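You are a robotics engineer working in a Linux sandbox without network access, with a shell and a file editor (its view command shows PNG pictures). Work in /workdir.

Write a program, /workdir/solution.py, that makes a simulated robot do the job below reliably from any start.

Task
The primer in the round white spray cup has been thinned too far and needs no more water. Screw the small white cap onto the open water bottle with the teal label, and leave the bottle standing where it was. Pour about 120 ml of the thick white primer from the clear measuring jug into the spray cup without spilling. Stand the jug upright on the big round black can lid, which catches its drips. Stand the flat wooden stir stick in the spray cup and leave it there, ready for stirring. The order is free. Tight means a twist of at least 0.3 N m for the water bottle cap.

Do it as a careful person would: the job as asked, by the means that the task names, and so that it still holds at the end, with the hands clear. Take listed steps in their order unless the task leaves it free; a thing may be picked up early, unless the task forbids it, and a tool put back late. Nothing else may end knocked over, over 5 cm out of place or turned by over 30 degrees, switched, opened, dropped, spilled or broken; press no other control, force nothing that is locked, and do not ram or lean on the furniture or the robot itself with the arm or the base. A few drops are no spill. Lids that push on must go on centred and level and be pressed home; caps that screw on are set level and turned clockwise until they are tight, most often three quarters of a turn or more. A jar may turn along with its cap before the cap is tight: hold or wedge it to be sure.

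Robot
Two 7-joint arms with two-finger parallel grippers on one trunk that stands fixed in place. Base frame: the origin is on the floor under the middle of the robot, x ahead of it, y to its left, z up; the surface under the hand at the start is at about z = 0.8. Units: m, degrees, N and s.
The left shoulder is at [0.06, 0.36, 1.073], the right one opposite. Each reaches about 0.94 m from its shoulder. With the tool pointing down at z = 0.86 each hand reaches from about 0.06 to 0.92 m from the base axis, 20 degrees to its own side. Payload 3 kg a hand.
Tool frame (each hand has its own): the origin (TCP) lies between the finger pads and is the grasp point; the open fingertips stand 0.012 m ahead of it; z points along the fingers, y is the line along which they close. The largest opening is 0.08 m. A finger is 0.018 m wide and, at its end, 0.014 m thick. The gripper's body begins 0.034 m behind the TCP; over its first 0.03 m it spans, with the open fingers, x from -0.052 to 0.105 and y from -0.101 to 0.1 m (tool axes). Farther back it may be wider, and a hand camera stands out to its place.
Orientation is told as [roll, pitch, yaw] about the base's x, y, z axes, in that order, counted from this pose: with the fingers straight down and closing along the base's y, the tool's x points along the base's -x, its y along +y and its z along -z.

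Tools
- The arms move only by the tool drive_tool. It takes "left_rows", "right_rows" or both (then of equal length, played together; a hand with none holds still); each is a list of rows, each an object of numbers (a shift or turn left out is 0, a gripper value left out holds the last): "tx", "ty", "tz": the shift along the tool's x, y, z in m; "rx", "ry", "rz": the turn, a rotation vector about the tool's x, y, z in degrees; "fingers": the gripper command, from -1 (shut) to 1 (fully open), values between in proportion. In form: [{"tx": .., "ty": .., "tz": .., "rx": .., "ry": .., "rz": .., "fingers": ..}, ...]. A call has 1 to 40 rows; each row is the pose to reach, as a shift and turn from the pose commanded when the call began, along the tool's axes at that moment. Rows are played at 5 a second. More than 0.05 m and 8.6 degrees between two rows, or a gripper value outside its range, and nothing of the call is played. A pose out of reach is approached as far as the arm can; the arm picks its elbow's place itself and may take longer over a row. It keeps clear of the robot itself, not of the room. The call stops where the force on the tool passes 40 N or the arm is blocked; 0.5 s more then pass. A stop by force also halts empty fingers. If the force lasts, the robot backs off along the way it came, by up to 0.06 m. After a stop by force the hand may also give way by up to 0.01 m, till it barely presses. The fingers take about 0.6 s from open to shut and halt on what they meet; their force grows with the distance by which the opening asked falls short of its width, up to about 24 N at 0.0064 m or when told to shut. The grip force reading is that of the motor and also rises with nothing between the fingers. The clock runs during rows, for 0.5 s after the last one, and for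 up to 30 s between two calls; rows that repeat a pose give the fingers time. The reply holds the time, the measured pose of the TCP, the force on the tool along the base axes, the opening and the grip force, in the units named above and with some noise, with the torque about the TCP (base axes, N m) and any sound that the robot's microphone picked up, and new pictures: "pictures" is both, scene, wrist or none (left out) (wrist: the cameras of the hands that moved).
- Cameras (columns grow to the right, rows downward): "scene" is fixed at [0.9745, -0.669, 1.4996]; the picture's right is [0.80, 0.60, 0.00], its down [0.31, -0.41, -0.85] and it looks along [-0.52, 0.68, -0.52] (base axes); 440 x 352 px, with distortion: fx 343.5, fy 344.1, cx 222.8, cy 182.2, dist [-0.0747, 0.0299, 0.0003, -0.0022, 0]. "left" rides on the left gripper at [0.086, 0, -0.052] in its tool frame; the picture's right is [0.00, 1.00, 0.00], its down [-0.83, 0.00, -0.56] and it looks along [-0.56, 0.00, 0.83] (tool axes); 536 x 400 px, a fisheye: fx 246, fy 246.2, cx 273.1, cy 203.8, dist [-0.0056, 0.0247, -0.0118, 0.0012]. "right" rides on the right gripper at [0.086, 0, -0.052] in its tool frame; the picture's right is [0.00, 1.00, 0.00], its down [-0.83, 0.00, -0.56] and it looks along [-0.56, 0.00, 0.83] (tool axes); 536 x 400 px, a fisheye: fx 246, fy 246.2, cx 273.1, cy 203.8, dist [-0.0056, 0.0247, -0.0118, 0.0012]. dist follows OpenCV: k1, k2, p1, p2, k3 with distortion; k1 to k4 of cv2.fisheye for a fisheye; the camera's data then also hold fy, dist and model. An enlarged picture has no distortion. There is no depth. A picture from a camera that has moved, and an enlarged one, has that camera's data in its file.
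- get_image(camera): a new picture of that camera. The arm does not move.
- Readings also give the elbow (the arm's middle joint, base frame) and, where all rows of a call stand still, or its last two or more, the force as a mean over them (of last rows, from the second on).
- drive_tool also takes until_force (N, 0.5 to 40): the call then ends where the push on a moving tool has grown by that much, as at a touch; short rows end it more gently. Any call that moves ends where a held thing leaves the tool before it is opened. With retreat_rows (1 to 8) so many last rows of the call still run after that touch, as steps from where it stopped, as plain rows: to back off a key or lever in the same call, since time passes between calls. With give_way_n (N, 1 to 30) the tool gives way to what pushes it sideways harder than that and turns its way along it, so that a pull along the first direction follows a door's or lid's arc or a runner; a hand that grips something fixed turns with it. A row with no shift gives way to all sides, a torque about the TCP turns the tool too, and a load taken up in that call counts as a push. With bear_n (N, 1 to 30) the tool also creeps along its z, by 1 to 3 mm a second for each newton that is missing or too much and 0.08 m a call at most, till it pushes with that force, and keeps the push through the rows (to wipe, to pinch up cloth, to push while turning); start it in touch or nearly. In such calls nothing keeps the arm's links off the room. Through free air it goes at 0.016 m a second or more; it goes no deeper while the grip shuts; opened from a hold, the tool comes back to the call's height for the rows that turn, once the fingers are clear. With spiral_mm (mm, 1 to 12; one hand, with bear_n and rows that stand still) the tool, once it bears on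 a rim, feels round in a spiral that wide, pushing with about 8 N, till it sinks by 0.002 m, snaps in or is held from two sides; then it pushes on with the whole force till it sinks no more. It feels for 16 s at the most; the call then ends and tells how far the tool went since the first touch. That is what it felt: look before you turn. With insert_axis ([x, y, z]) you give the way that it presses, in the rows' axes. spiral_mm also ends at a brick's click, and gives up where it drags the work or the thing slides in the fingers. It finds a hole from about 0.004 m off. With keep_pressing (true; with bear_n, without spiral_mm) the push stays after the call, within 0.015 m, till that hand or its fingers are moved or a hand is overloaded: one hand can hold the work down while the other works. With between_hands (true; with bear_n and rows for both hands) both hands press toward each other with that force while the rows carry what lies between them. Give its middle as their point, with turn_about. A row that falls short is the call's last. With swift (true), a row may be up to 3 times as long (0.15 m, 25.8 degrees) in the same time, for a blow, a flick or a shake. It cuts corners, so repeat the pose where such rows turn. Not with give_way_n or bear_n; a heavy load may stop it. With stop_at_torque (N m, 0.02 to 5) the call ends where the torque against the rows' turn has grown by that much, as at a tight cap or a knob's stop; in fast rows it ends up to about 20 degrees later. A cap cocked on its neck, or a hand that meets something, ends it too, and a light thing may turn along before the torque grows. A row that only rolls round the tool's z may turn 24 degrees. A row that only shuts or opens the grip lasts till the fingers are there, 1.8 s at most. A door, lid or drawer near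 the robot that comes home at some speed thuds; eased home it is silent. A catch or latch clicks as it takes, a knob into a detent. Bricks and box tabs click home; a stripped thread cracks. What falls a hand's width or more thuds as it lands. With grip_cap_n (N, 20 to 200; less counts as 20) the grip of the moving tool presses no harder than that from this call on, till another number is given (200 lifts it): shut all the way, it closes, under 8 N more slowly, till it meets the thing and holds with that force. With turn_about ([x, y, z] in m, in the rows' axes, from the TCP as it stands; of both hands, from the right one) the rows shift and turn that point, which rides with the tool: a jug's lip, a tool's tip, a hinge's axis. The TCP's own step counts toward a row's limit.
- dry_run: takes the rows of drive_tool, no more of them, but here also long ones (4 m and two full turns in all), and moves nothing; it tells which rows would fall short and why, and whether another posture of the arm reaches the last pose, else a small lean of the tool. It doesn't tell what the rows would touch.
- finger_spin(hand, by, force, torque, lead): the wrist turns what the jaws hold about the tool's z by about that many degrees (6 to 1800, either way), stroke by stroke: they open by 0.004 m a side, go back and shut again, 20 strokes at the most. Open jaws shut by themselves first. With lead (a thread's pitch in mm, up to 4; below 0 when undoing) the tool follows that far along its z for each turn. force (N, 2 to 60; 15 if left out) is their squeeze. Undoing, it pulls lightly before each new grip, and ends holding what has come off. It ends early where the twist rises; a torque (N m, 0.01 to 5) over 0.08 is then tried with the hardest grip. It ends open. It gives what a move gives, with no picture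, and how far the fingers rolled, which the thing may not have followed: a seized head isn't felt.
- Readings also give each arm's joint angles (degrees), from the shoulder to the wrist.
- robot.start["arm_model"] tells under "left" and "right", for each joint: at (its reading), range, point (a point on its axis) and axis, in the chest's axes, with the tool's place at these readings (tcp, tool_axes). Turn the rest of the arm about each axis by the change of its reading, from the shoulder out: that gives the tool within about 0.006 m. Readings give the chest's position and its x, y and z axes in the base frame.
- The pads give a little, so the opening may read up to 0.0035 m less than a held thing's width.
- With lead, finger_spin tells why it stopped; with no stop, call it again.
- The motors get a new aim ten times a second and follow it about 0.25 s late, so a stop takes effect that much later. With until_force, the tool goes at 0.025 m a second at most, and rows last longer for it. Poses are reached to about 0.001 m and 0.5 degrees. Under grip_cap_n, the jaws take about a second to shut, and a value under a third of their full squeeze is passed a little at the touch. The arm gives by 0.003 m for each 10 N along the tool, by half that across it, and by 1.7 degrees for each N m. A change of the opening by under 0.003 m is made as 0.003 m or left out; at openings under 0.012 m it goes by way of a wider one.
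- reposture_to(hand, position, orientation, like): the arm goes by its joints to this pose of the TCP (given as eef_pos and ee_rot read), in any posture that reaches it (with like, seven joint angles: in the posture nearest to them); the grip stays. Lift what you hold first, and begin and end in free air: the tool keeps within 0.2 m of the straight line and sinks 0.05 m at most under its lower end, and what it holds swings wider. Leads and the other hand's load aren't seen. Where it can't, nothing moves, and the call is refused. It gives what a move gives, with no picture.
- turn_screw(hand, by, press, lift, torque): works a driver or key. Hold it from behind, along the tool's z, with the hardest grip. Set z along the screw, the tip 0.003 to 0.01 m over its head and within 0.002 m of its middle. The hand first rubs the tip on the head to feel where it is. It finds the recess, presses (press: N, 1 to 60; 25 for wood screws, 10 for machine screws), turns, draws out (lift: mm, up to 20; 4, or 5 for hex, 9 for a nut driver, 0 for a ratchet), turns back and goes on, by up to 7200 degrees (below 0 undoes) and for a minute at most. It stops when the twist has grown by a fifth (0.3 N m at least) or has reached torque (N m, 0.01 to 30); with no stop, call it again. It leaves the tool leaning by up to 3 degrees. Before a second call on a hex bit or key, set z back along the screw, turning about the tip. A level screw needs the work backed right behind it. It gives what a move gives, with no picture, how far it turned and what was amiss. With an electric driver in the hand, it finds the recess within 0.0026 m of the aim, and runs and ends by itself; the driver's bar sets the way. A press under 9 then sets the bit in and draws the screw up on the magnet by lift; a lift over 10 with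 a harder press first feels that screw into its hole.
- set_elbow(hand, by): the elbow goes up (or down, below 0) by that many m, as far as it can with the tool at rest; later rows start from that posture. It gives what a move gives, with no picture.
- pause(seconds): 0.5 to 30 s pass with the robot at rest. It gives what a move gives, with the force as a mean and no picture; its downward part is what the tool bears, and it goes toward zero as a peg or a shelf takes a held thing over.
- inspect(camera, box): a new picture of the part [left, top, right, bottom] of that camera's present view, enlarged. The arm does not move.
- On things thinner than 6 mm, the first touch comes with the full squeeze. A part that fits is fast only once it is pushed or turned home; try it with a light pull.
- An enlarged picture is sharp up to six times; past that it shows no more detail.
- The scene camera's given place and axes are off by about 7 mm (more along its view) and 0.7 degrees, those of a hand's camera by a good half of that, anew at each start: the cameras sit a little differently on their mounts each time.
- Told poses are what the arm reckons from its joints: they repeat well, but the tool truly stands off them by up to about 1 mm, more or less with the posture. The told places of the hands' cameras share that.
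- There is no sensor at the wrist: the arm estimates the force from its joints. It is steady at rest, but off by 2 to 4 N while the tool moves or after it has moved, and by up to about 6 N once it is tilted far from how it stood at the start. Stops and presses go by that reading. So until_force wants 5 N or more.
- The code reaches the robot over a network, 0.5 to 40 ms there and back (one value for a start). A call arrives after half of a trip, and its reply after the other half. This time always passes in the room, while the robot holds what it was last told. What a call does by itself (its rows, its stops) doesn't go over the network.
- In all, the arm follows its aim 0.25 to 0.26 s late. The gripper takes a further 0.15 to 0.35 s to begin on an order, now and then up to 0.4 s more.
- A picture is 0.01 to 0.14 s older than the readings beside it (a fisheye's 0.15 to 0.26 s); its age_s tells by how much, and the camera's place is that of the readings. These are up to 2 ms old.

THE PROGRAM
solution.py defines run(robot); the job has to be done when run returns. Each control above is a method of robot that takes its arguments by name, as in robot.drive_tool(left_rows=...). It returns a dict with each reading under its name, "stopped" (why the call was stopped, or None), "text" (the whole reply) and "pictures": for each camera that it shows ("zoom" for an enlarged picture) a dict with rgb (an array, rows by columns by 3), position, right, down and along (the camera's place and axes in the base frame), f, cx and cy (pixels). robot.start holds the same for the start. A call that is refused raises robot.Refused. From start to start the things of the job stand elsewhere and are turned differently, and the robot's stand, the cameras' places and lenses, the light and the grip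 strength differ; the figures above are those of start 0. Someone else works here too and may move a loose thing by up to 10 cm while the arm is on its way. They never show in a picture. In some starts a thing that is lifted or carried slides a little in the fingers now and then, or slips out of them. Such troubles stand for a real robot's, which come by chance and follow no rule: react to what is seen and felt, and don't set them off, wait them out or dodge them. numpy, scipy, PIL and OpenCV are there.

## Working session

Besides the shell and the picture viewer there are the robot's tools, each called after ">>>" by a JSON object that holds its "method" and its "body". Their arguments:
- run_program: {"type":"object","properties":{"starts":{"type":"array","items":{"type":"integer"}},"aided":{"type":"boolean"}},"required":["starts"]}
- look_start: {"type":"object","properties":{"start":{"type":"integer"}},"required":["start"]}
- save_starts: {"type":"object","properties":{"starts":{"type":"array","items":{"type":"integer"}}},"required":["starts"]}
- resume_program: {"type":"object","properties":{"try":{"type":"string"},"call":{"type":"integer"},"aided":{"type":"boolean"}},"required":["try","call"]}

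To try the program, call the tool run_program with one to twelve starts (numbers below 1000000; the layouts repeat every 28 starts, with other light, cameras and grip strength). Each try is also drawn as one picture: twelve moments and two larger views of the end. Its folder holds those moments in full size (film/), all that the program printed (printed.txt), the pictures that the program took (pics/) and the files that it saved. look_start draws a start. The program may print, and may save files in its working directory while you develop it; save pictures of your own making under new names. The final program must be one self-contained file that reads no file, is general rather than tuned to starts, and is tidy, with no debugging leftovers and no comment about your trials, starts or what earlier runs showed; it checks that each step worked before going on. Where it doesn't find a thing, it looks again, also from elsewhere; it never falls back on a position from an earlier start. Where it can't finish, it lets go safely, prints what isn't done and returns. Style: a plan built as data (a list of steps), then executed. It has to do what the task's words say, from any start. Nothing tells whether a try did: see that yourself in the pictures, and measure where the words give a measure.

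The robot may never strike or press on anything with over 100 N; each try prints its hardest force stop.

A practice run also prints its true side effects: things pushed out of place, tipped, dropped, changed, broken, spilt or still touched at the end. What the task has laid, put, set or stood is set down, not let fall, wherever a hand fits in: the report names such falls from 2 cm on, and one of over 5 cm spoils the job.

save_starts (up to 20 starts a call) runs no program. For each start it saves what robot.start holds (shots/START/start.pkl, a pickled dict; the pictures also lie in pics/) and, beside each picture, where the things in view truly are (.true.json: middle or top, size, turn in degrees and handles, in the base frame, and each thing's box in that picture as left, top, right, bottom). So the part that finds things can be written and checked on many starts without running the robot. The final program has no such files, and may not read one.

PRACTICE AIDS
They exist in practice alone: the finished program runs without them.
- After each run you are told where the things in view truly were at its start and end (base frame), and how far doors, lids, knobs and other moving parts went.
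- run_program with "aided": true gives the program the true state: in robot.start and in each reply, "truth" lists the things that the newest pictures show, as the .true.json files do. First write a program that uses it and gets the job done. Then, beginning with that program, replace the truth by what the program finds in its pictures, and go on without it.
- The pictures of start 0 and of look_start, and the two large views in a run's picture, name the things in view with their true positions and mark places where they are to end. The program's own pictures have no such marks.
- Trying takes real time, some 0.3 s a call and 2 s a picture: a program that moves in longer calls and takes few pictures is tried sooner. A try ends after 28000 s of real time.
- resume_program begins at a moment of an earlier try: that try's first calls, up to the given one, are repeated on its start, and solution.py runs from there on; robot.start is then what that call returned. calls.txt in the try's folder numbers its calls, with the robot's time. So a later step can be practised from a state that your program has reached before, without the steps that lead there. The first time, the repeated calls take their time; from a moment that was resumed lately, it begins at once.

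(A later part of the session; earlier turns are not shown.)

```bash
cd /workdir; cat parts/70_primer.py parts/75_cap.py parts/80_stick.py parts/90_run.py
```

```text
# ----------------------------------------------------------------------------- pouring the primer

PORTION, PORTION_SLACK = 120.0, 12.0             # ml
LID_TOP = BENCH + 0.008


def jug_grip(around, lean, flipped):
    """The tool in the jug's frame when it pinches the wall `around` degrees from the handle."""
    out, height = heading(180 + around), JUG_TOP - (0.024 - 0.0003 * abs(lean))
    z = unit(-Z - 0.066 * out)
    y = unit(out - z * (out @ z)) * (-1 if flipped else 1)
    z = turn(y, lean) @ z
    return Pose((bore(height) + 0.001) * out + height * Z, np.column_stack([np.cross(y, z), y, z]))


def sag(grip, volume):
    """By how many degrees the tilted jug hangs farther over than the hand that holds it."""
    return 0.0036 * volume - 0.02 * abs(math.degrees(math.asin(grip.R[2, 0])))


def pouring(cup, way, tilt, above=0.022):
    """The jug with its spout over the cup's mouth, pointing along the azimuth `way`."""
    spout = Pose(at(cup.p, CUP_TOP + above) + 0.002 * heading(way), turn(Z, way) @ turn(Y, tilt))
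    return spout @ Pose((-SPOUT_TIP, 0, -JUG_TOP))


class Primer:
    """Pours by the jug's tilt, measures by the level left in it, and stands the jug on the lid."""

    def __init__(self, bench):
        self.bench, self.rig = bench, bench.rig
        self.hand = self.grip = self.way = None
        self.full = self.left = None             # ml in the jug at first and now
        self.aimed = None                        # ml that the last pour was to leave in it

    def is_poured(self):
        return self.full is not None and self.full - self.left > PORTION - PORTION_SLACK

    def is_on_lid(self):
        things = self.bench.things
        return "jug" in things and "lid" in things and apart(things["jug"].p, things["lid"].p) < 0.02

    def examine_jug(self):
        """Look straight down into the jug for its place, its spout and the primer's level."""
        bench = self.bench
        bench.need("jug", "lid")
        foot, lid = bench.things["jug"].p, bench.things["lid"].p
        on_lid = apart(foot, lid) < 0.084
        foot = at(foot, LID_TOP if on_lid else BENCH)
        hand = nearest_hand(lid)                 # one camera measures before and after, so that its error cancels
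        if apart(shoulder(hand), foot) > 0.75:
            hand = OTHER[hand]
        bench.park(OTHER[hand])
        bench.hover(hand, foot, 1.17)
        view = self.rig.zoom(hand, foot + 0.13 * Z, 0.098)
        found, level, share = fit_primer(view, Pose(foot))
        expect(share > 0.5 and apart(found, foot) < 0.02, "the jug is not where it was")
        spout, lead = fit_spout(view, found)
        expect(lead > 0.1, "the jug's spout cannot be made out")
        if on_lid:
            bench.confirm("lid", view)
        bench.things["jug"], self.left = Pose(found, turn(Z, spout)), millilitres(level)
        self.full = self.full or self.left

    def grips(self, hand):
        """The ways for a hand to take the jug and later stand it on the lid, each with its cost."""
        things, fingers = self.bench.things, hand_points(0.03)
        lid = [Pose(at(things["lid"].p, LID_TOP), turn(Z, yaw)) for yaw in range(0, 360, 30)]
        for around, lean, flipped in itertools.product((26, -26, 36, -36, 50, -50), (0, 12, -12, 22, -22), (False, True)):
            grip = jug_grip(around, lean, flipped)
            grasp = things["jug"] @ grip
            cost = (abs(around) / 50 + abs(lean) / 60 + strain(hand, grasp, grasp + 0.23 * Z)
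                    + min(strain(hand, jug @ grip, jug @ grip + 0.22 * Z) for jug in lid)
                    + crowding(clearance(things, grasp @ fingers, ["jug"]), 0.006, 0.03))
            if cost < math.inf:
                yield cost, grip

    def plan_pour(self):
        bench = self.bench
        bench.need("jug", "cup", "lid", "bottle")
        bench.examine_cup()
        bench.park(*SIDES)
        jug, cup, options = bench.things["jug"], bench.things["cup"], []
        for hand in SIDES:
            home = azimuth(shoulder(hand) - cup.p)
            for (cost, grip), way in itertools.product(self.grips(hand), home + np.arange(-90, 91, 15)):
                poses = [pouring(cup, way, 45, 0.19), pouring(cup, way, 52), pouring(cup, way, 78)]
                cost += strain(hand, *(pose @ grip for pose in poses)) + abs(abs(way - home) - 50) / 200
                if cost < math.inf:
                    points = np.concatenate([grip @ HAND_BODY[::3], JUG_BODY[::2]])
                    gap = min(clearance(bench.things, pose @ points, ["jug", "cup"]) for pose in poses)
                    options.append((cost + crowding(gap, 0.015, 0.06), hand, grip, way))

        def way_of(hand, grip, way):
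            load = np.concatenate([OPEN_HAND, grip.inverse() @ JUG_BODY])
            return (bench.way_to(hand, jug @ grip) + bench.way_to(hand, pouring(cup, way, 45, 0.06) @ grip, load, jug @ grip)
                    + [pouring(cup, way, tilt) @ grip for tilt in (52, 78)])

        self.hand, self.grip, self.way = bench.choose(options, way_of, "pour")

    def plan_carry(self):
        bench = self.bench
        bench.park(*SIDES)
        jug, options = bench.things["jug"], [(cost, hand, grip) for hand in SIDES for cost, grip in self.grips(hand)]
        self.hand, self.grip = bench.choose(options, lambda hand, grip: bench.way_to(hand, jug @ grip), "the jug")

    def take_jug(self):
        bench, rig, hand = self.bench, self.rig, self.hand
        grasp = bench.things["jug"] @ self.grip
        rig.move(hand, bench.way_to(hand, grasp + 0.05 * Z), opening=0.028)
        bench.confirm("jug", rig.look(hand))
        rig.move(hand, [grasp], pace=0.3, until_force=8)
        bench.take(hand, "jug", (0.002, 0.009), JUG_BODY)

    def tip_jug(self):
        """Tilt the jug over the cup just so far that the portion runs out, and wait until it has."""
        bench, rig, hand = self.bench, self.rig, self.hand
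        cup, keep = bench.things["cup"], self.full - PORTION

        def tilted(*tilts, above=0.022):
            return [pouring(cup, self.way, tilt, above) @ self.grip for tilt in tilts]

        if self.aimed is not None:               # the last pour fell short: make up for most of its error
            keep -= 0.6 * (self.left - self.aimed)
        ready, tilt = tilt_keeping(self.left) - 9, tilt_keeping(keep) - sag(self.grip, keep)
        rig.move(hand, bench.way_to(hand, *tilted(45, above=0.06)), pace=0.6)
        bench.confirm("cup", bench.watch(OTHER[hand], cup.p + 0.06 * Z, 0.12))
        rig.move(hand, tilted(ready), pace=0.3)
        try:
            for tilts, seconds in ((np.linspace(ready, tilt - 1, 30)[1:], 3), ([tilt], 13)):
                rig.move(hand, tilted(*tilts))
                rig.call("pause", seconds=seconds)
            self.aimed = keep
        finally:
            rig.follow({hand: tilted(ready)}, pace=0.25)
            rig.call("pause", seconds=4)         # the last drips fall into the cup
        rig.move(hand, tilted(45, above=0.06), pace=0.3, settle=0)

    def stand_jug(self):
        bench, rig, hand, grip = self.bench, self.rig, self.hand, self.grip
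        lid, points, options = bench.things["lid"], np.concatenate([grip @ HAND_BODY[::2], JUG_BODY]), []
        for yaw in range(0, 360, 15):
            jug = Pose(at(lid.p, LID_TOP), turn(Z, yaw))
            options.append((strain(hand, jug @ grip, jug @ grip + 0.22 * Z) + bench.turning(hand, jug @ grip)
                            + crowding(clearance(bench.things, jug @ points, ["lid", "stick"]), 0.01, 0.06), hand, jug))
        _, jug = bench.choose(options, lambda hand, jug: bench.way_to(hand, jug @ grip), "the lid")
        rig.move(hand, bench.way_to(hand, jug @ grip + 0.03 * Z), pace=0.6)
        bench.confirm("lid", bench.watch(OTHER[hand], lid.p, 0.13))
        bench.lower(hand, jug @ grip, 0.004)
        bench.release(hand)
        bench.things["jug"] = jug


# ----------------------------------------------------------------------------- capping the bottle

SCREWER, HOLDER = "right", "left"
CAP_BODY = circle(0.005 * Z, 0.015, 8)
SEATED = BOTTLE_TOP - 0.0048                     # the height of the cap's open end when it rests on the thread
TWIST = 0.45                                     # N m, with a margin over the 0.3 that count as tight
LEAST_TURN = 150                                 # degrees; a cap that binds sooner sits cocked


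class Cap:
    """One hand holds the bottle while the other seats the cap and screws it tight."""

    def __init__(self, bench):
        self.bench, self.rig = bench, bench.rig
        self.on_neck = self.tight = False
        self.turned = 0.0

    def is_tight(self):
        return self.on_neck and self.tight

    def examine_bottle(self):
        self.bench.need("bottle")
        self.bench.park(HOLDER)
        self.examine_neck()

    def examine_neck(self):
        """Look straight down on the bottle for its exact place, and whether the cap is on it."""
        bench, bottle = self.bench, self.bench.things["bottle"]
        bench.hover(SCREWER, bottle.p, 1.125)
        view = self.rig.zoom(SCREWER, at(bottle.p, BOTTLE_TOP), 0.03)
        found, share = fit_neck(view, bottle, unit(at(self.rig.tool(HOLDER).R[:, 1], 0)))
        capped = share < 0.3
        if capped:
            found, share = fit_round([view], "cap", Pose(at(bottle.p, SEATED)))
        expect(share >= 0.3, "the bottle is not where it was")
        bench.things["bottle"], self.on_neck = Pose(at(found.p, BENCH)), capped

    def examine_cap(self):
        bench = self.bench
        bench.need("cap", "bottle")
        cap = bench.things["cap"]
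        bench.hover(SCREWER, cap.p, 1.12)
        found, share = fit_round([self.rig.zoom(SCREWER, cap.p, 0.04)], "cap", cap)
        expect(share > 0.4, "the cap is not where it was")
        bench.things["cap"] = found

    def grasp_cap(self):
        """Take the cap from the bench, leaning the hand only where it must; returns that lean."""
        bench, rig = self.bench, self.rig
        self.examine_cap()
        cap, points, options = bench.things["cap"], hand_points(0.046), []
        for yaw, lean in itertools.product(range(0, 360, 15), (0, 8, -8, 15, -15, -25)):
            grasp = Pose(cap.p + (FINGERTIP + 0.0001 * abs(lean)) * Z, tool_axes(yaw, lean))
            gap = min(clearance(bench.things, (grasp + up * Z) @ points, ["cap"]) for up in (0, 0.05))
            options.append((3 * bool(lean) + abs(lean) / 30 + strain(SCREWER, grasp) + crowding(gap, 0.004, 0.025)
                            + bench.turning(SCREWER, grasp), SCREWER, grasp, lean))
        _, grasp, lean = bench.choose(options, lambda hand, grasp, _: bench.way_to(hand, grasp), "the cap")
        rig.move(SCREWER, bench.way_to(SCREWER, grasp + 0.03 * Z), opening=0.046)
        bench.confirm("cap", rig.zoom(SCREWER, cap.p, 0.04))
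        rig.move(SCREWER, [grasp], pace=0.15, until_force=8)
        bench.take(SCREWER, "cap", (0.026, 0.033), CAP_BODY)
        return lean

    def take_cap(self):
        """Take the cap with the fingers straight down; where the bottle is in the way, shift the cap first."""
        if self.on_neck:
            return
        for _ in range(3):
            if not self.grasp_cap():
                return
            self.bench.put_down(SCREWER, room=0.14)
        raise Trouble("there is no room to take the cap level")

    def held_cap(self):
        """Where the cap's open end is in the tool's frame."""
        rig = self.rig
        expect(rig.opening(SCREWER) > 0.026, "the cap has slipped out of the fingers")
        offset, share = fit_held_cap([rig.zoom(SCREWER, rig.tool(SCREWER) @ (0.008 * Z), 0.025)])
        return offset if share > 0.4 else FINGERTIP * Z

    def screwing_pose(self):
        neck = at(self.bench.things["bottle"].p, SEATED + FINGERTIP)
        return Pose(neck, tool_axes(azimuth(neck - shoulder(SCREWER)) - 45 * SIDES[SCREWER]))

    def hold_bottle(self):
        bench, rig = self.bench, self.rig
        bench.park(SCREWER)
        bottle, options = bench.things["bottle"], []
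        out = azimuth(bottle.p - shoulder(HOLDER))
        for way, (lean, roll, height) in itertools.product(out + np.arange(-80, 81, 10), ((76, 0, 0.905), (86, 180, 0.89))):
            grasp = Pose(at(bottle.p, height) - 0.005 * heading(way), tool_axes(way, lean) @ turn(Z, roll))
            before = grasp + -0.06 * heading(way)
            gap = min(clearance(bench.things, pose @ OPEN_HAND, ["bottle"]) for pose in (grasp, before))
            options.append((strain(HOLDER, grasp, before) + crowding(gap, 0.012, 0.05) + roll / 360, HOLDER, before, grasp))
        screwing = self.screwing_pose()
        turning = bench.way_to(SCREWER, screwing) + [screwing @ Pose(R=turn(Z, angle)) for angle in (60, 0, -60)]
        _, before, grasp = bench.choose(options, lambda hand, before, grasp: bench.way_to(hand, before) + [grasp],
                                        "hold the bottle", lambda joints: bench.rehearse(SCREWER, turning, joints)[0])
        rig.move(HOLDER, bench.way_to(HOLDER, before), opening=0.08)
        self.examine_neck()
        shift = bench.things["bottle"].p - bottle.p
        rig.move(HOLDER, [before + shift, grasp + shift], pace=0.2, until_force=8)
        rig.grip(HOLDER, 0.056)                  # lightly for now: a firm grip presses the neck oval
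        bench.held[HOLDER] = Hold("bottle", bench.things["bottle"], rig.tool(HOLDER), OPEN_HAND)
        self.examine_neck()

    def seat_cap(self):
        """Set the cap on the neck and feel round until it has sunk onto the thread."""
        bench, rig = self.bench, self.rig
        if SCREWER not in bench.held:
            return
        self.turned, self.tight = 0.0, False
        for _ in range(3):
            seat = self.screwing_pose() @ Pose(-self.held_cap()[1] * Y)
            rig.move(SCREWER, sweep(SCREWER, rig.tool(SCREWER), seat + 0.04 * Z) + [seat + 0.02 * Z], pace=0.5)
            bench.lower(SCREWER, seat, 0.004)
            rig.call("drive_tool", **{f"{SCREWER}_rows": [{"tz": 0.0}] * 3}, bear_n=8, spiral_mm=4)
            if -0.004 < rig.tool(SCREWER).p[2] - self.held_cap()[2] - SEATED < 0.0022:
                rig.grip(SCREWER, 0.042)
                del bench.held[SCREWER]
                return
            rig.move(SCREWER, [rig.tool(SCREWER) + 0.02 * Z], pace=0.2)
        raise Trouble("the cap does not sink onto the neck")

    def tighten(self):
        bench, rig, screwing = self.bench, self.rig, self.screwing_pose()
        expect(rig.grip(HOLDER, 0.048) > 0.05, "the bottle is not between the fingers")
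        if apart(rig.tool(SCREWER).p, screwing.p) > 0.012:
            rig.move(SCREWER, sweep(SCREWER, rig.tool(SCREWER), screwing + 0.03 * Z), pace=0.5, opening=0.042)
        rig.move(SCREWER, [screwing], pace=0.15, until_force=8)
        reply = rig.call("finger_spin", hand=SCREWER, by=540, force=24, torque=TWIST, lead=3)
        self.turned += reply["fingers rolled"]
        expect("torque asked" in (reply["stopped"] or ""), f"the cap did not come tight: {reply['stopped']}")
        if self.turned < LEAST_TURN:
            rig.call("finger_spin", hand=SCREWER, by=-self.turned - 45, force=40, lead=-3)
            self.turned = 0.0
            raise Trouble("the cap bound too soon and was turned back")
        self.tight = True
        rig.move(SCREWER, [rig.tool(SCREWER) + 0.04 * Z], pace=0.4)
        bench.park(SCREWER)
        bench.release(HOLDER)


# ----------------------------------------------------------------------------- standing the stick

STICK_LEAN = 3.0                                 # degrees; at twice that its tip slides across the cup's floor
PINCH = 0.011 * Z                                # where the fingertips hold the stick's edges


def stick_in_cup(cup, way, side, grip):
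    """The tool's poses with the stick on the cup's floor: in the middle, and pushed against the rim.

    The fingers point along the azimuth `way`; `side` is 1 for the far rim and -1 for the near one.
    The stick is held a little past upright, so that it is the rim that tips it to its lean.
    """
    pinch = grip @ PINCH
    middle = Pose(at(cup.p, CUP_FLOOR + pinch[0]), turn(Z, way) @ turn(Y, -90 - side)) @ Pose(-pinch) @ grip
    out = RIM_REST + (CUP_FLOOR + pinch[0] - CUP_TOP) * math.tan(math.radians(STICK_LEAN))
    return middle, middle + side * out * heading(way)


class Stick:
    """Takes the stick by its edges, turns it upright and stands it on the cup's floor, paddle down."""

    def __init__(self, bench):
        self.bench, self.rig = bench, bench.rig
        self.hand = self.grip = self.way = self.side = None
        self.standing = False

    def is_standing(self):
        return self.standing

    def examine_stick(self):
        """See whether the stick stands in the cup; if not, find exactly where it lies."""
        bench = self.bench
        if "stood stick" in bench.things:
            bench.park(*SIDES)
            cup = bench.things["stood stick"]
            self.standing = spot_stood_stick([bench.watch(hand, cup.p + 0.17 * Z, 0.19) for hand in SIDES], cup) > 0.55
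            if self.standing:
                return
        bench.need("stick")
        stick = bench.things["stick"]
        middle = stick @ (STICK_LENGTH / 2 * X)
        hand = nearest_hand(middle)
        bench.park(OTHER[hand])
        bench.hover(hand, middle, 1.14, -28)
        found, share = fit_stick([self.rig.zoom(hand, middle, 0.17)], stick)
        expect(share > 0.6, "the stick is not where it was")
        bench.things["stick"] = found
        bench.things.pop("stood stick", None)

    def way_over_cup(self, hand, start, grip, middle):
        load = np.concatenate([OPEN_HAND, grip.inverse() @ STICK_OUTLINE])
        return self.bench.way_to(hand, middle + 0.14 * Z, load, start)

    def plan(self):
        bench = self.bench
        bench.examine_cup()
        bench.need("stick")
        bench.park(*SIDES)
        stick, cup = bench.things["stick"], bench.things["cup"]
        points, options = hand_points(0.044), []
        for hand, along, yaw in itertools.product(SIDES, (0.205, 0.242, 0.285), (180, 0)):
            grip = Pose((along, 0, FINGERTIP), tool_axes(yaw))
            cost = ((along - 0.205) * 5 + strain(hand, stick @ grip)
                    + crowding(clearance(bench.things, stick @ grip @ points, ["stick"]), 0.004, 0.025))
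            for way, side in itertools.product(azimuth(cup.p - shoulder(hand)) + np.arange(-90, 91, 15), (1, -1)):
                middle, tool = stick_in_cup(cup, way, side, grip)
                total = cost + strain(hand, middle, tool, middle + 0.22 * Z) + 0.2 * (side < 0)
                if total < math.inf:
                    gap = min(clearance(bench.things, pose @ points) for pose in (middle, tool, tool @ Pose(-0.06 * Z)))
                    options.append((total + crowding(gap, 0.012, 0.03), hand, grip, way, side))

        def way_of(hand, grip, way, side):
            middle, tool = stick_in_cup(cup, way, side, grip)
            return bench.way_to(hand, stick @ grip) + self.way_over_cup(hand, stick @ grip, grip, middle) + [middle, tool]

        self.hand, self.grip, self.way, self.side = bench.choose(options, way_of, "stand the stick")

    def take_stick(self):
        bench, rig, hand = self.bench, self.rig, self.hand
        grasp = bench.things["stick"] @ self.grip
        rig.move(hand, bench.way_to(hand, grasp + 0.03 * Z), opening=0.044)
        bench.confirm("stick", rig.look(hand))
        rig.move(hand, [grasp], pace=0.15, until_force=8)
        bench.take(hand, "stick", (0.018, 0.031), STICK_OUTLINE)

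    def stand_stick(self):
        bench, rig, hand = self.bench, self.rig, self.hand
        cup = bench.things["cup"]
        middle, _ = stick_in_cup(cup, self.way, self.side, self.grip)
        rig.move(hand, self.way_over_cup(hand, rig.tool(hand), self.grip, middle), pace=0.8)
        bench.confirm("cup", bench.watch(OTHER[hand], cup.p + 0.06 * Z, 0.12))
        seen, share = fit_held_stick(rig.look(hand), self.grip.inverse())
        middle, tool = stick_in_cup(cup, self.way, self.side, seen.inverse() if share > 0.5 else self.grip)
        rig.move(hand, [middle + 0.135 * Z, middle + 0.014 * Z], pace=0.3, until_force=8)
        rig.move(hand, [tool + 0.01 * Z], pace=0.1)
        expect(bench.carries(hand), "the stick has slipped out of the fingers")
        bench.lower(hand, tool, 0.012)
        bench.release(hand)
        bench.things["stood stick"] = cup


# ----------------------------------------------------------------------------- the plan

Step = namedtuple("Step", "title look is_done actions")
ATTEMPTS = 5


def make_plan(bench):
    primer, cap, stick = Primer(bench), Cap(bench), Stick(bench)
    return [
        Step("pour about 120 ml of primer into the spray cup", primer.examine_jug, primer.is_poured,
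             [primer.plan_pour, primer.take_jug, primer.tip_jug, primer.stand_jug]),
        Step("stand the jug on the can lid", primer.examine_jug, primer.is_on_lid,
             [primer.plan_carry, primer.take_jug, primer.stand_jug]),
        Step("screw the cap onto the water bottle", cap.examine_bottle, cap.is_tight,
             [cap.take_cap, cap.hold_bottle, cap.seat_cap, cap.tighten]),
        Step("stand the stir stick in the spray cup", stick.examine_stick, stick.is_standing,
             [stick.plan, stick.take_stick, stick.stand_stick]),
    ]


def carry_out(step, bench):
    """Look and act in turn until the step is seen to be done; after trouble, clear the hands and survey afresh."""
    for attempts_left in range(ATTEMPTS, -1, -1):
        try:
            step.look()
            if step.is_done():
                return True
            for action in step.actions if attempts_left else ():
                action()
        except Trouble as trouble:
            print(f"{step.title}: {trouble}")
            bench.clear_hands()
            bench.survey()
    return False


def run(robot):
    bench = Bench(robot)
    plan, done = make_plan(bench), []
    try:
        for step in plan:
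            if carry_out(step, bench):
                done.append(step)
        bench.clear_hands()
    except Trouble as trouble:
        print(f"giving up: {trouble}")
    for step in plan:
        print(f"{'done' if step in done else 'NOT DONE'}: {step.title}")
```

```bash
cd /workdir; cat parts/40_reach.py parts/45_liquid.py dev/hooks.py dev/build.sh dev/load.py dev/t_plan.py
```

```text
# ----------------------------------------------------------------------------- reach and clearance

SIDES = {"left": 1, "right": -1}
OTHER = {"left": "right", "right": "left"}
WRIST = np.array([0, 0, -0.207])                 # the wrist's middle on the tool's axis
CAMERA = np.array([0.086, 0, -0.052])

# Things as upright cylinders: (offset along the thing's x, radius, height).
BULK = {
    "cup": [(0, 0.068, 0.075), (0, 0.06, 0.092), (0, 0.052, 0.106), (0, 0.042, 0.12)],
    "bottle": [(0, 0.031, 0.145), (0, 0.028, 0.165), (0, 0.022, 0.18), (0, 0.016, 0.203)],
    "jug": [(0, 0.06, 0.145), (0.052, 0.02, 0.145), (-0.072, 0.012, 0.139), (-0.09, 0.012, 0.137)],
    "can": [(0, 0.09, 0.19)],
    "lid": [(0, 0.084, 0.009)],
    "cap": [(0, 0.015, 0.01)],
    "stick": [(x, 0.015, 0.004) for x in np.linspace(0.014, 0.291, 16)],
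    "stood stick": [(0, 0.1, 0.31)],
}


def shoulder(hand):
    return np.array([0.06, 0.36 * SIDES[hand], 1.073])


def spare_reach(hand, tool):
    """How much farther the arm could stretch than this pose asks."""
    way = shoulder(hand) - tool @ WRIST
    along = way @ tool.R[:, 2]
    return 0.719 - math.hypot(along, np.linalg.norm(way - along * tool.R[:, 2]) - 0.088)


def wrist_roll(hand, tool):
    """The tool's yaw, counted on within the last joint's travel, and how far it is from that travel's middle."""
    z = tool.R[:, 2]
    upright = turn(np.cross(z, -Z) + 1e-9 * X, math.degrees(math.acos(np.clip(-z[2], -1, 1))))
    middle = azimuth(tool.p - shoulder(hand)) - 45 * SIDES[hand]
    off = wrap(azimuth(-(upright @ tool.R[:, 0])) - middle)
    return middle + off, off


def box_points(*ranges, spacing=0.011):
    """Points over the faces of a box."""
    axes = [np.linspace(low, high, 1 + math.ceil(abs(high - low) / spacing)) for low, high in ranges]
    return np.array([p for p in itertools.product(*axes) if any(v in r for v, r in zip(p, ranges))])


def tube_points(radius, low, high, spacing=0.02):
    return circle(np.linspace(low, high, 1 + math.ceil((high - low) / spacing))[:, None] * Z, radius, 20).reshape(-1, 3)


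HAND_BODY = np.concatenate([
    box_points((-0.02, 0.02), (-0.102, 0.102), (-0.103, -0.034), spacing=0.014),
    box_points((-0.053, -0.03), (-0.016, 0.016), (-0.078, -0.04)),
    box_points((0.075, 0.108), (-0.013, 0.013), (-0.085, -0.048)),
    box_points((0.02, 0.075), (-0.013, 0.013), (-0.11, -0.08), spacing=0.02),
    box_points((-0.03, 0.03), (-0.09, 0.104), (-0.148, -0.106), spacing=0.025),
    tube_points(0.048, -0.28, -0.105)])
JUG_BODY = np.concatenate([circle(h * Z, bore(h) + 0.002, 28) for h in np.linspace(0, JUG_TOP, 9)]
                          + [box_points((-0.101, -0.087), (-0.011, 0.011), (0.035, 0.138)), [(SPOUT_TIP, 0, JUG_TOP)]])


def finger_points(opening):
    half = opening / 2
    finger = np.concatenate([box_points((-0.009, 0.009), (half, half + 0.014), (-0.008, 0.012)),
                             box_points((-0.011, 0.011), (half + 0.006, half + 0.027), (-0.034, -0.01))])
    return np.concatenate([finger, finger * (1, -1, 1)])


def hand_points(opening):
    return np.concatenate([HAND_BODY, finger_points(opening)])


def clearance(things, points, but=()):
    """The least gap between points (or balls, with a radius each) and the things not named in `but`."""
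    least = 1.0
    for name, pose in things.items():
        if name not in but:
            offset, radius, height = np.transpose(BULK[name])
            axes = pose @ (offset[:, None] * X)
            out = np.hypot(points[:, :1] - axes[:, 0], points[:, 1:2] - axes[:, 1]) - radius
            up = points[:, 2:3] - axes[:, 2] - height
            gaps = np.where((out > 0) & (up > 0), np.hypot(out, up), np.maximum(out, up))
            least = min(least, (gaps - points[:, 3:].sum(1, keepdims=True)).min())
    return least


HAND_BALLS = np.array([(0, y, -0.068, 0.042) for y in (-0.07, -0.025, 0.025, 0.07)]
                      + [(0.09, 0, -0.066, 0.028), (-0.04, 0, -0.06, 0.026), (0, 0, -0.13, 0.05),
                         (0, -0.06, -0.127, 0.04), (0, 0.065, -0.127, 0.04)])


class Arm:
    """An arm's joints, which follow the tool with the least motion, as the robot's do."""

    def __init__(self, model, chest):
        self.zero = np.radians(model["at"])
        self.low, self.high = np.radians(model["range"]).T
        self.points, self.axes = chest @ model["point"], unit(model["axis"]) @ chest.R.T
        self.tool = chest @ Pose(model["tcp"], Rotation.from_matrix(np.transpose(model["tool_axes"])).as_matrix())

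    def frames(self, joints):
        """A point on each joint's axis, those axes, and the tool."""
        turns = Rotation.from_rotvec(self.axes * (joints - self.zero)[:, None]).as_matrix()
        p, R, points, axes = np.zeros(3), np.eye(3), np.empty((7, 3)), np.empty((7, 3))
        for k in range(7):
            points[k], axes[k], R = p + R @ self.points[k], R @ self.axes[k], R @ turns[k]
            p = points[k] - R @ self.points[k]
        return points, axes, Pose(p, R) @ self.tool

    def track(self, joints, goal):
        """The joints after a short step of the tool to `goal`, or None where they cannot follow."""
        for _ in range(8):
            points, axes, tool = self.frames(joints)
            miss = np.concatenate([goal.p - tool.p, 0.5 * np.cross(tool.R.T, goal.R.T).sum(0)])
            if np.abs(miss).max() < 0.0015:
                return joints
            slope = np.hstack([np.cross(axes, tool.p - points), axes]).T
            for _ in range(2):
                step = slope.T @ np.linalg.solve(slope @ slope.T + 1e-4 * np.eye(6), miss)
                stuck = ((joints >= self.high) & (step > 0)) | ((joints <= self.low) & (step < 0))
                if not stuck.any():
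                    break
                slope[:, stuck] = 0
            joints = np.clip(joints + step * min(1.0, 0.3 / np.abs(step).max()), self.low, self.high)
        return None

    def balls(self, joints):
        """The arm's links and then its hand as balls (x, y, z, radius)."""
        points, axes, tool = self.frames(joints)
        elbow, wrist, side = points[3], points[4], axes[5]
        fore = axes[4] * np.sign(axes[4] @ (elbow - wrist))
        links = [(*(points[1] + (points[2] - points[1]) * share), 0.07) for share in (0.3, 0.6, 0.9)]
        links += [(*(elbow + aside * axes[3]), 0.062) for aside in (-0.05, 0.05)]
        links += [(*(wrist + back * fore + aside * side), radius) for back, aside, radius in
                  ((0.33, 0, 0.06), (0.24, 0, 0.06), (0.17, 0.045, 0.055), (0.085, 0.08, 0.04), (0, 0.095, 0.052),
                   (0, 0.05, 0.052), (0, 0, 0.055))]
        links += [(*(tool @ (depth * Z)), 0.05) for depth in (-0.19, -0.24)]
        return np.vstack([links, np.column_stack([tool @ HAND_BALLS[:, :3], HAND_BALLS[:, 3]])])


def sweep(hand, start, goal, stride=0.16, swing=25):
    """Poses from start to goal that turn the way the wrist can; a plain yaw keeps what is held level."""
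    yaw = wrist_roll(hand, goal)[0] - wrist_roll(hand, start)[0]
    rest = Pose(goal.p, turn(Z, -yaw) @ goal.R)
    shift, angle = start.gap(rest)
    count = 1 + int(max(shift / stride, (abs(yaw) + angle) / swing))
    steps = [(share, start.toward(rest, share)) for share in np.arange(1, count + 1) / count]
    return [Pose(pose.p, turn(Z, yaw * share) @ pose.R) for share, pose in steps]


def paced(start, waypoints, pace=1.0):
    """The way through the waypoints in steps that fit a row; a lower pace makes them shorter."""
    steps = []
    for here, there in zip([start, *waypoints], waypoints):
        shift, angle = here.gap(there)
        count = math.ceil(max(shift / 0.042, angle / 7.5) / pace - 0.01)
        steps += [here.toward(there, (k + 1) / count) for k in range(count)]
    return steps


def raised(pose, points, floor):
    """The pose, lifted if need be so that all these points of the tool are above the floor."""
    return pose + max(0.0, floor - (pose @ points)[:, 2].min()) * Z


def rest_pose(hand):
    return Pose((0.34, 0.54 * SIDES[hand], 1.24), DOWN)


# ----------------------------------------------------------------------------- primer in the jug

JUG_FLOOR = 0.003
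LIP = 0.0578            # how far from the jug's axis the primer runs over


def millilitres(level):
    """What the upright jug holds up to this height."""
    low, high = bore(JUG_FLOOR), bore(level)
    return 1e6 * math.pi * (level - JUG_FLOOR) * (low * low + low * high + high * high) / 3


def kept_at(tilt):
    """What stays in the jug (ml) when it is tilted this far toward its spout."""
    heights = np.linspace(JUG_FLOOR, JUG_TOP, 300)
    radius = bore(heights)
    shore = np.clip((LIP - (JUG_TOP - heights) / math.tan(math.radians(tilt))) / radius, -1, 1)
    wet = radius ** 2 * (np.arccos(shore) - shore * np.sqrt(1 - shore ** 2))
    return 1e6 * wet.mean() * (JUG_TOP - JUG_FLOOR)


def tilt_keeping(volume):
    tilts = np.arange(88.0, 20.0, -0.5)
    return float(np.interp(volume, [kept_at(tilt) for tilt in tilts], tilts))


# ---- dev hooks: log calls, truth and pictures
import pickle as _pk, sys as _sys, time as _time
np.set_printoptions(precision=4, suppress=True, linewidth=200)
_NM={'cup':'spray cup','jug':'measuring jug','cap':'water bottle cap','lid':'primer can lid','bottle':'water bottle','can':'primer can','stick':'stir stick'}
_T={}; _LOG=[]; _VIEWS=[]; _TXT=[]; _OBJ={}
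def _tpose(n):
    t=_T.get(_NM.get(n))
    if t is None: return None
    c=at(t['centre'],0.8)
    if n=='jug': return Pose(c-0.0145*heading(t['yaw']),turn(Z,t['yaw']+180))
    if n=='stick': return Pose(c+0.1525*heading(t['yaw']),turn(Z,t['yaw']+180))
    return Pose(c)
def _stack():
    f=_sys._getframe(2); out=[]
    while f is not None:
        if isinstance(f.f_locals.get('self'),(Bench,Primer,Cap,Stick)) and len(f.f_code.co_name)>1 and not f.f_code.co_name.startswith(('_','<')): out.append(f.f_code.co_name)
        f=f.f_back
    return '/'.join(out[::-1])
def say(*a): _TXT.append(' '.join(str(x) for x in a))
_print=print
def print(*a): _print(*a); say('PRINT',*a)
_call=Rig.call
def _logged(self,name,**a):
    t0=_time.time(); r=_call(self,name,**a); dt=_time.time()-t0; where=_stack(); s=self.state; n=len(_LOG)+1
    held={x.name:h for h,x in _OBJ['bench'].held.items()} if hasattr(_OBJ.get('bench'),'held') else {}; notes=[]
    for t in r.get('truth') or []:
        k=[k for k,v in _NM.items() if v==t['name']]; old=_T.get(t['name'])
        if k and old and k[0] not in held and (np.linalg.norm(np.subtract(old['centre'],t['centre']))>0.004 or abs(wrap(old['yaw']-t['yaw']))>8):
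            notes.append('  MOVED %s %s y%s -> %s y%s t%s'%(k[0],old['centre'],old['yaw'],t['centre'],t['yaw'],t['tilt']))
        if k and k[0] in held and k[0]!='bottle' and name=='drive_tool':
            notes.append('  inhand %s %s t%s'%(k[0],np.round(1000*(self.tool(held[k[0]]).inverse()@np.array(t['centre']))).astype(int),t['tilt']))
        _T[t['name']]=dict(t)
    _LOG.append(dict(name=name,where=where,args={k:(v if 'rows' not in k else len(v)) for k,v in a.items()},truth={k:dict(v) for k,v in _T.items()},fresh=[t['name'] for t in r.get('truth') or []],
        read={k:v for k,v in r.items() if k not in('pictures','truth')}))
    hs=[h for h in SIDES if h+'_rows' in a or a.get('hand')==h]
    if name=='dry_run':
        if any('fall short' in k for k in r): say(n,where,'DRY FAIL',r['text'][:160].replace('\n',' '))
    elif hs:
        h=hs[0]; say(n,'%.0fs'%s['clock'],where,h[0],np.array(s[h+'_eef_pos']),'w',s[h+'_width'],'F',s[h+'_ft_force'],'q',np.round(s[h+'_joint angles']).astype(int),('STOP '+r['stopped'][:110]) if r['stopped'] else '',('HEARD %s'%r['heard']) if r.get('heard') else '')
        if name=='finger_spin': say('   ',{k:v for k,v in r.items() if not k.startswith(('left_','right_','chest','text','truth','pictures'))},r['left_grasp_force'])
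    for x in notes: say(x)
    return r
Rig.call=_logged
_view=Rig.view
def _kept(self,hand,picture):
    v=_view(self,hand,picture)
    _VIEWS.append(dict(n=len(_LOG),where=_stack(),hand=hand,pic={k:(cv2.imencode('.png',x)[1] if k=='rgb' else x) for k,x in picture.items()},tool=(v.tool.p,v.tool.R),width=v.opening,truth={k:dict(t) for k,t in _T.items()},
        things={k:(p.p,p.R) for k,p in _OBJ['bench'].things.items()},held={h:(x.name,x.grasp.p,x.grasp.R) for h,x in _OBJ['bench'].held.items()}))
    return v
Rig.view=_kept
def _report(cls,name):
    f=getattr(cls,name)
    def g(self,*a,**k):
        r=f(self,*a,**k); o=[]
        for n,p in _OBJ['bench'].things.items():
            t=_tpose(n)
            if name=='survey' or (n in name and name!='examine_bottle') or (n,name)==('bottle','examine_neck'):
                o.append(('%s %+.1f,%+.1f'%(n,*(1000*(p.p-t.p)[:2]))+(' %+.1fdeg'%wrap(yaw_of(p)-yaw_of(t)) if n in('jug','stick') else '')) if t else '%s %s'%(n,p.p[:2].round(3)))
        say('  =',name,*o,('full %.0f left %.0f poured %.0f'%(self.full,self.left,self.full-self.left) if 'jug' in name else '')); return r
    setattr(cls,name,g)
for _c in (Bench,Primer,Cap,Stick):
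    for _n in [n for n in vars(_c) if n.startswith(('examine','survey'))]: _report(_c,_n)
_init=Bench.__init__
def _keep(self,robot):
    _OBJ['bench']=self; _init(self,robot)
    for t in robot.start.get('truth') or []: _T[t['name']]=dict(t)
Bench.__init__=_keep
_run=run
def run(robot):
    t0=_time.time()
    try: _run(robot)
    except Exception:
        import traceback; print(traceback.format_exc()[-900:])
    finally:
        open('log.txt','w').write('\n'.join(_TXT)+'\n')
        _pk.dump(dict(log=_LOG,views=_VIEWS,mount=_OBJ['bench'].rig.mount),open('log.pkl','wb'))
        _print('calls',len(_LOG),'clock',_OBJ['bench'].rig.state['clock'],'real %.0f'%(_time.time()-t0))

def _wrapfit(name,fmt):
    f=globals()[name]
    def g(*a,**k):
        r=f(*a,**k)
        if _sys._getframe(1).f_locals.get('self') is not None: say('  ~',name,_sys._getframe(1).f_code.co_name,fmt(a,r))
        return r
    globals()[name]=g
_wrapfit('refit',lambda a,r:'%s %.2f %.1f'%(a[1],r[1],1000*apart(r[0].p,a[2].p)))
_wrapfit('fit_neck',lambda a,r:'%.2f capfit %.2f'%(r[1],fit_round([a[0]],'cap',Pose(at(a[1].p,SEATED)))[1]))
_wrapfit('fit_held_cap',lambda a,r:'%s %.2f proud %.1f'%(np.round(r[0]*1000,1),r[1],1000*(a[0][0].tool.p[2]-r[0][2]-SEATED)))
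_wrapfit('fit_held_stick',lambda a,r:'%s %s %.2f'%(np.round(1000*(r[0].inverse()@PINCH-a[1].inverse()@PINCH),1),np.round(a[1].turn_to(r[0]),1),r[1]))
_wrapfit('spot_stood_stick',lambda a,r:'%.2f'%r)
_wrapfit('fit_cup',lambda a,r:'%.2f'%r[1])
_wrapfit('fit_stick',lambda a,r:'%.2f'%r[1])
_wrapfit('fit_round',lambda a,r:'%s %.2f'%(a[1],r[1]))
_wrapfit('fit_primer',lambda a,r:'%.2f'%r[2])
_wrapfit('fit_spout',lambda a,r:'%.2f'%r[1])
_search=Bench.search
def _s(self,name):
    r=_search(self,name); _OBJ.setdefault('ev',[]).append('%s %.2f'%(name,r[1]))
    if name=='can': say('  ~ evidence',*_OBJ.pop('ev'))
    return r
Bench.search=_s
_choose=Bench.choose
def _c(self,options,way_of,what,further=None):
    o=_choose(self,options,way_of,what,further)
    if 'stick' in what: say('  ~ plan',o[0],'along %.3f yaw %.0f way %.0f side %d'%(o[1].p[0],azimuth(-o[1].R[:,0]),o[2],o[3]))
    return o
Bench.choose=_c
#!/bin/bash
# build.sh [extra files...] -> solution.py
cd /workdir; cat parts/*.py "$@" > solution.py; python -m py_compile solution.py
import glob, pickle, sys, time, os
from PIL import Image, ImageDraw
for _f in sorted(glob.glob('/workdir/parts/*.py')): exec(compile(open(_f).read(),_f,'exec'))
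np.set_printoptions(precision=4,suppress=True,linewidth=200)
sys.path.insert(0,'/workdir/dev')
from mont import mont
def toolpose(d): return Pose(d['pos'],Rotation.from_euler('xyz',d['rot'],degrees=True).as_matrix()@DOWN)
def mkview(d,mount=np.zeros(6)): return View(d['pic'],toolpose(d),d['width'],mount)
def dataset(run):
    data=pickle.load(open(run+'/data.pkl','rb'))
    mf=run+'/mount.pkl'
    if not os.path.exists(mf):
        pickle.dump({h:calibrate([mkview(d) for d in data if d['hand']==h and d['tag'].startswith('survey')])[0] for h in('left','right')},open(mf,'wb'))
    m=pickle.load(open(mf,'rb'))
    V={}
    for d in data:
        v=mkview(d,m[d['hand']]); v.truth=d['truth']; V[d['tag']+(d['hand'][0] if d['tag'].startswith('survey') else '')]=v
    return V,data[-1]['truth']
def draw(v,pts=(),col=(255,0,0),img=None,sc=1):
    im=np.clip(v.rgb,0,255).astype(np.uint8).copy() if img is None else img
    if sc!=1 and img is None: im=cv2.resize(im,None,fx=sc,fy=sc,interpolation=cv2.INTER_CUBIC)
    if len(pts):
        for u in (v.project(np.asarray(pts).reshape(-1,3))+0.5)*sc-0.5:
            if np.all(np.abs(u)<5000): cv2.circle(im,(int(round(u[0])),int(round(u[1]))),0,col,-1)
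    return im
def runviews(run,where=''):
    D=pickle.load(open(run+'/log.pkl','rb')); out=[]
    for d in D['views']:
        if where in d['where']+'$':
            pic=dict(d['pic']); pic['rgb']=cv2.imdecode(pic['rgb'],1)
            v=View(pic,Pose(*d['tool']),d['width'],D['mount'][d['hand']]); v.truth=d['truth']; v.where=d['where']; v.n=d['n']; v.hand=d['hand']; v.things={k:Pose(*x) for k,x in d.get('things',{}).items()}; v.held=d.get('held'); out.append(v)
    return out
def u8(v,sc=1): return cv2.resize(np.clip(v.rgb,0,255).astype(np.uint8),None,fx=sc,fy=sc,interpolation=cv2.INTER_AREA)
# offline planning test with a fake rig that tracks by the arm model
exec(open('/workdir/dev/t_spot.py').read().split("if __name__")[0])
from reach import truth
class FakeRig(Rig):
    def __init__(s,S):
        chest=Pose(S['chest position'],np.transpose(S['chest axes'])); s.arms={h:Arm(S['arm_model'][h],chest) for h in SIDES}
        s.q={h:np.radians(S[h+'_joint angles']) for h in SIDES}; s.state={}; s.w={h:0.08 for h in SIDES}; s.mount={h:np.zeros(6) for h in SIDES}
    def tool(s,h): return s.arms[h].frames(s.q[h])[2]
    def joints(s,h): return s.q[h]
    def opening(s,h): return s.w[h]
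    def can_follow(s,h,w): return True
    def follow(s,paths,pace=1,opening=None,settle=2,**o):
        for h,w in paths.items():
            for p in paced(s.tool(h),w):
                q=s.arms[h].track(s.q[h],p)
                if q is None: OUT.append('SHORT '+sys._getframe(1).f_code.co_name+'<'+sys._getframe(2).f_code.co_name); return 'short'
                s.q[h]=q
    def call(s,name,**a):
        if name=='reposture_to': s.q[a['hand']]=np.radians(a['like'])
        if 'spiral_mm' in a: s.follow({'right':[s.tool('right')+0.004*Z]})
        return {'stopped':'torque asked','fingers rolled':250}
    def grip(s,h,o): return {'take_jug':0.005}.get(sys._getframe(2).f_code.co_name,0.029 if o==0 else 0.054)
    def look(s,h): pass
    def zoom(s,*a): pass
def say(*a): pass
OUT=[]; LEVEL=[0.047]
fit_round=lambda v,n,g:(g,1); fit_primer=lambda v,g:(g.p,LEVEL[0],1); fit_neck=lambda v,g,s=0:(g,1); fit_stick=lambda v,g:(g,1); fit_held_cap=lambda v:(np.array([0,0,.0128]),1)
fit_cup=lambda v,g:(g,1); fit_held_stick=lambda v,g:(g,1); spot_stood_stick=lambda v,c:1
def fakebench(i):
    S=pickle.load(open(f'shots/{i}/start.pkl','rb')); T=truth(i); j=Bench.__new__(Bench); j.rig=FakeRig(S); j.rest_joints={}; j.held={}; j.doubted={}
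    j.things={n:tpose(T,n) for n in NM if NM[n] in T}
    j.things['cap']=j.things['lid']+(-0.01,-0.53,0); x0=j.things['cap'].p[0]
    j.survey=lambda:expect(False,'survey wanted'); j.is_bare=lambda p:x0-0.12<p[0]<x0+0.03
    for h in SIDES:
        j.rig.follow({h:sweep(h,j.rig.tool(h),rest_pose(h))}); j.rest_joints[h]=j.rig.q[h]
    return j
_ch=Bench.choose
def choose(self,options,way_of,what,further=None):
    t0=time.time(); o=_ch(self,options,way_of,what,further); c=[x[0] for x in options if all(a is b or np.isscalar(a) and a==b for a,b in zip(x[1:],o))][0]
    r=self.rehearse(o[0],way_of(*o))[0]
    if 'look' not in what: OUT.append('%s[%s] %.1f+%.1f'%(what[-7:],o[0][0],c,r)+(' a%.3f s%d'%(o[1].p[0],o[3]) if 'stick' in what else '')+(' %.0fs'%(time.time()-t0) if time.time()-t0>3 else ''))
    return o
Bench.choose=choose
if __name__=='__main__':
  for i in map(int,sys.argv[1:]):
    j=fakebench(i); OUT.clear(); t0=time.time()
    fit_spout=lambda v,f:(yaw_of(j.things['jug']),1)
    plan=make_plan(j)
    for step in plan[:1]+plan[2:]:
        try:
            for a in [step.look,*step.actions,step.look]: a()
        except Trouble as e:
            OUT.append('FAIL '+a.__name__+' '+str(e)); j.held={}
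            for h in SIDES: j.rig.q[h]=j.rest_joints[h]
    print(i,' | '.join(OUT),'%.0fs'%(time.time()-t0),flush=True)
```

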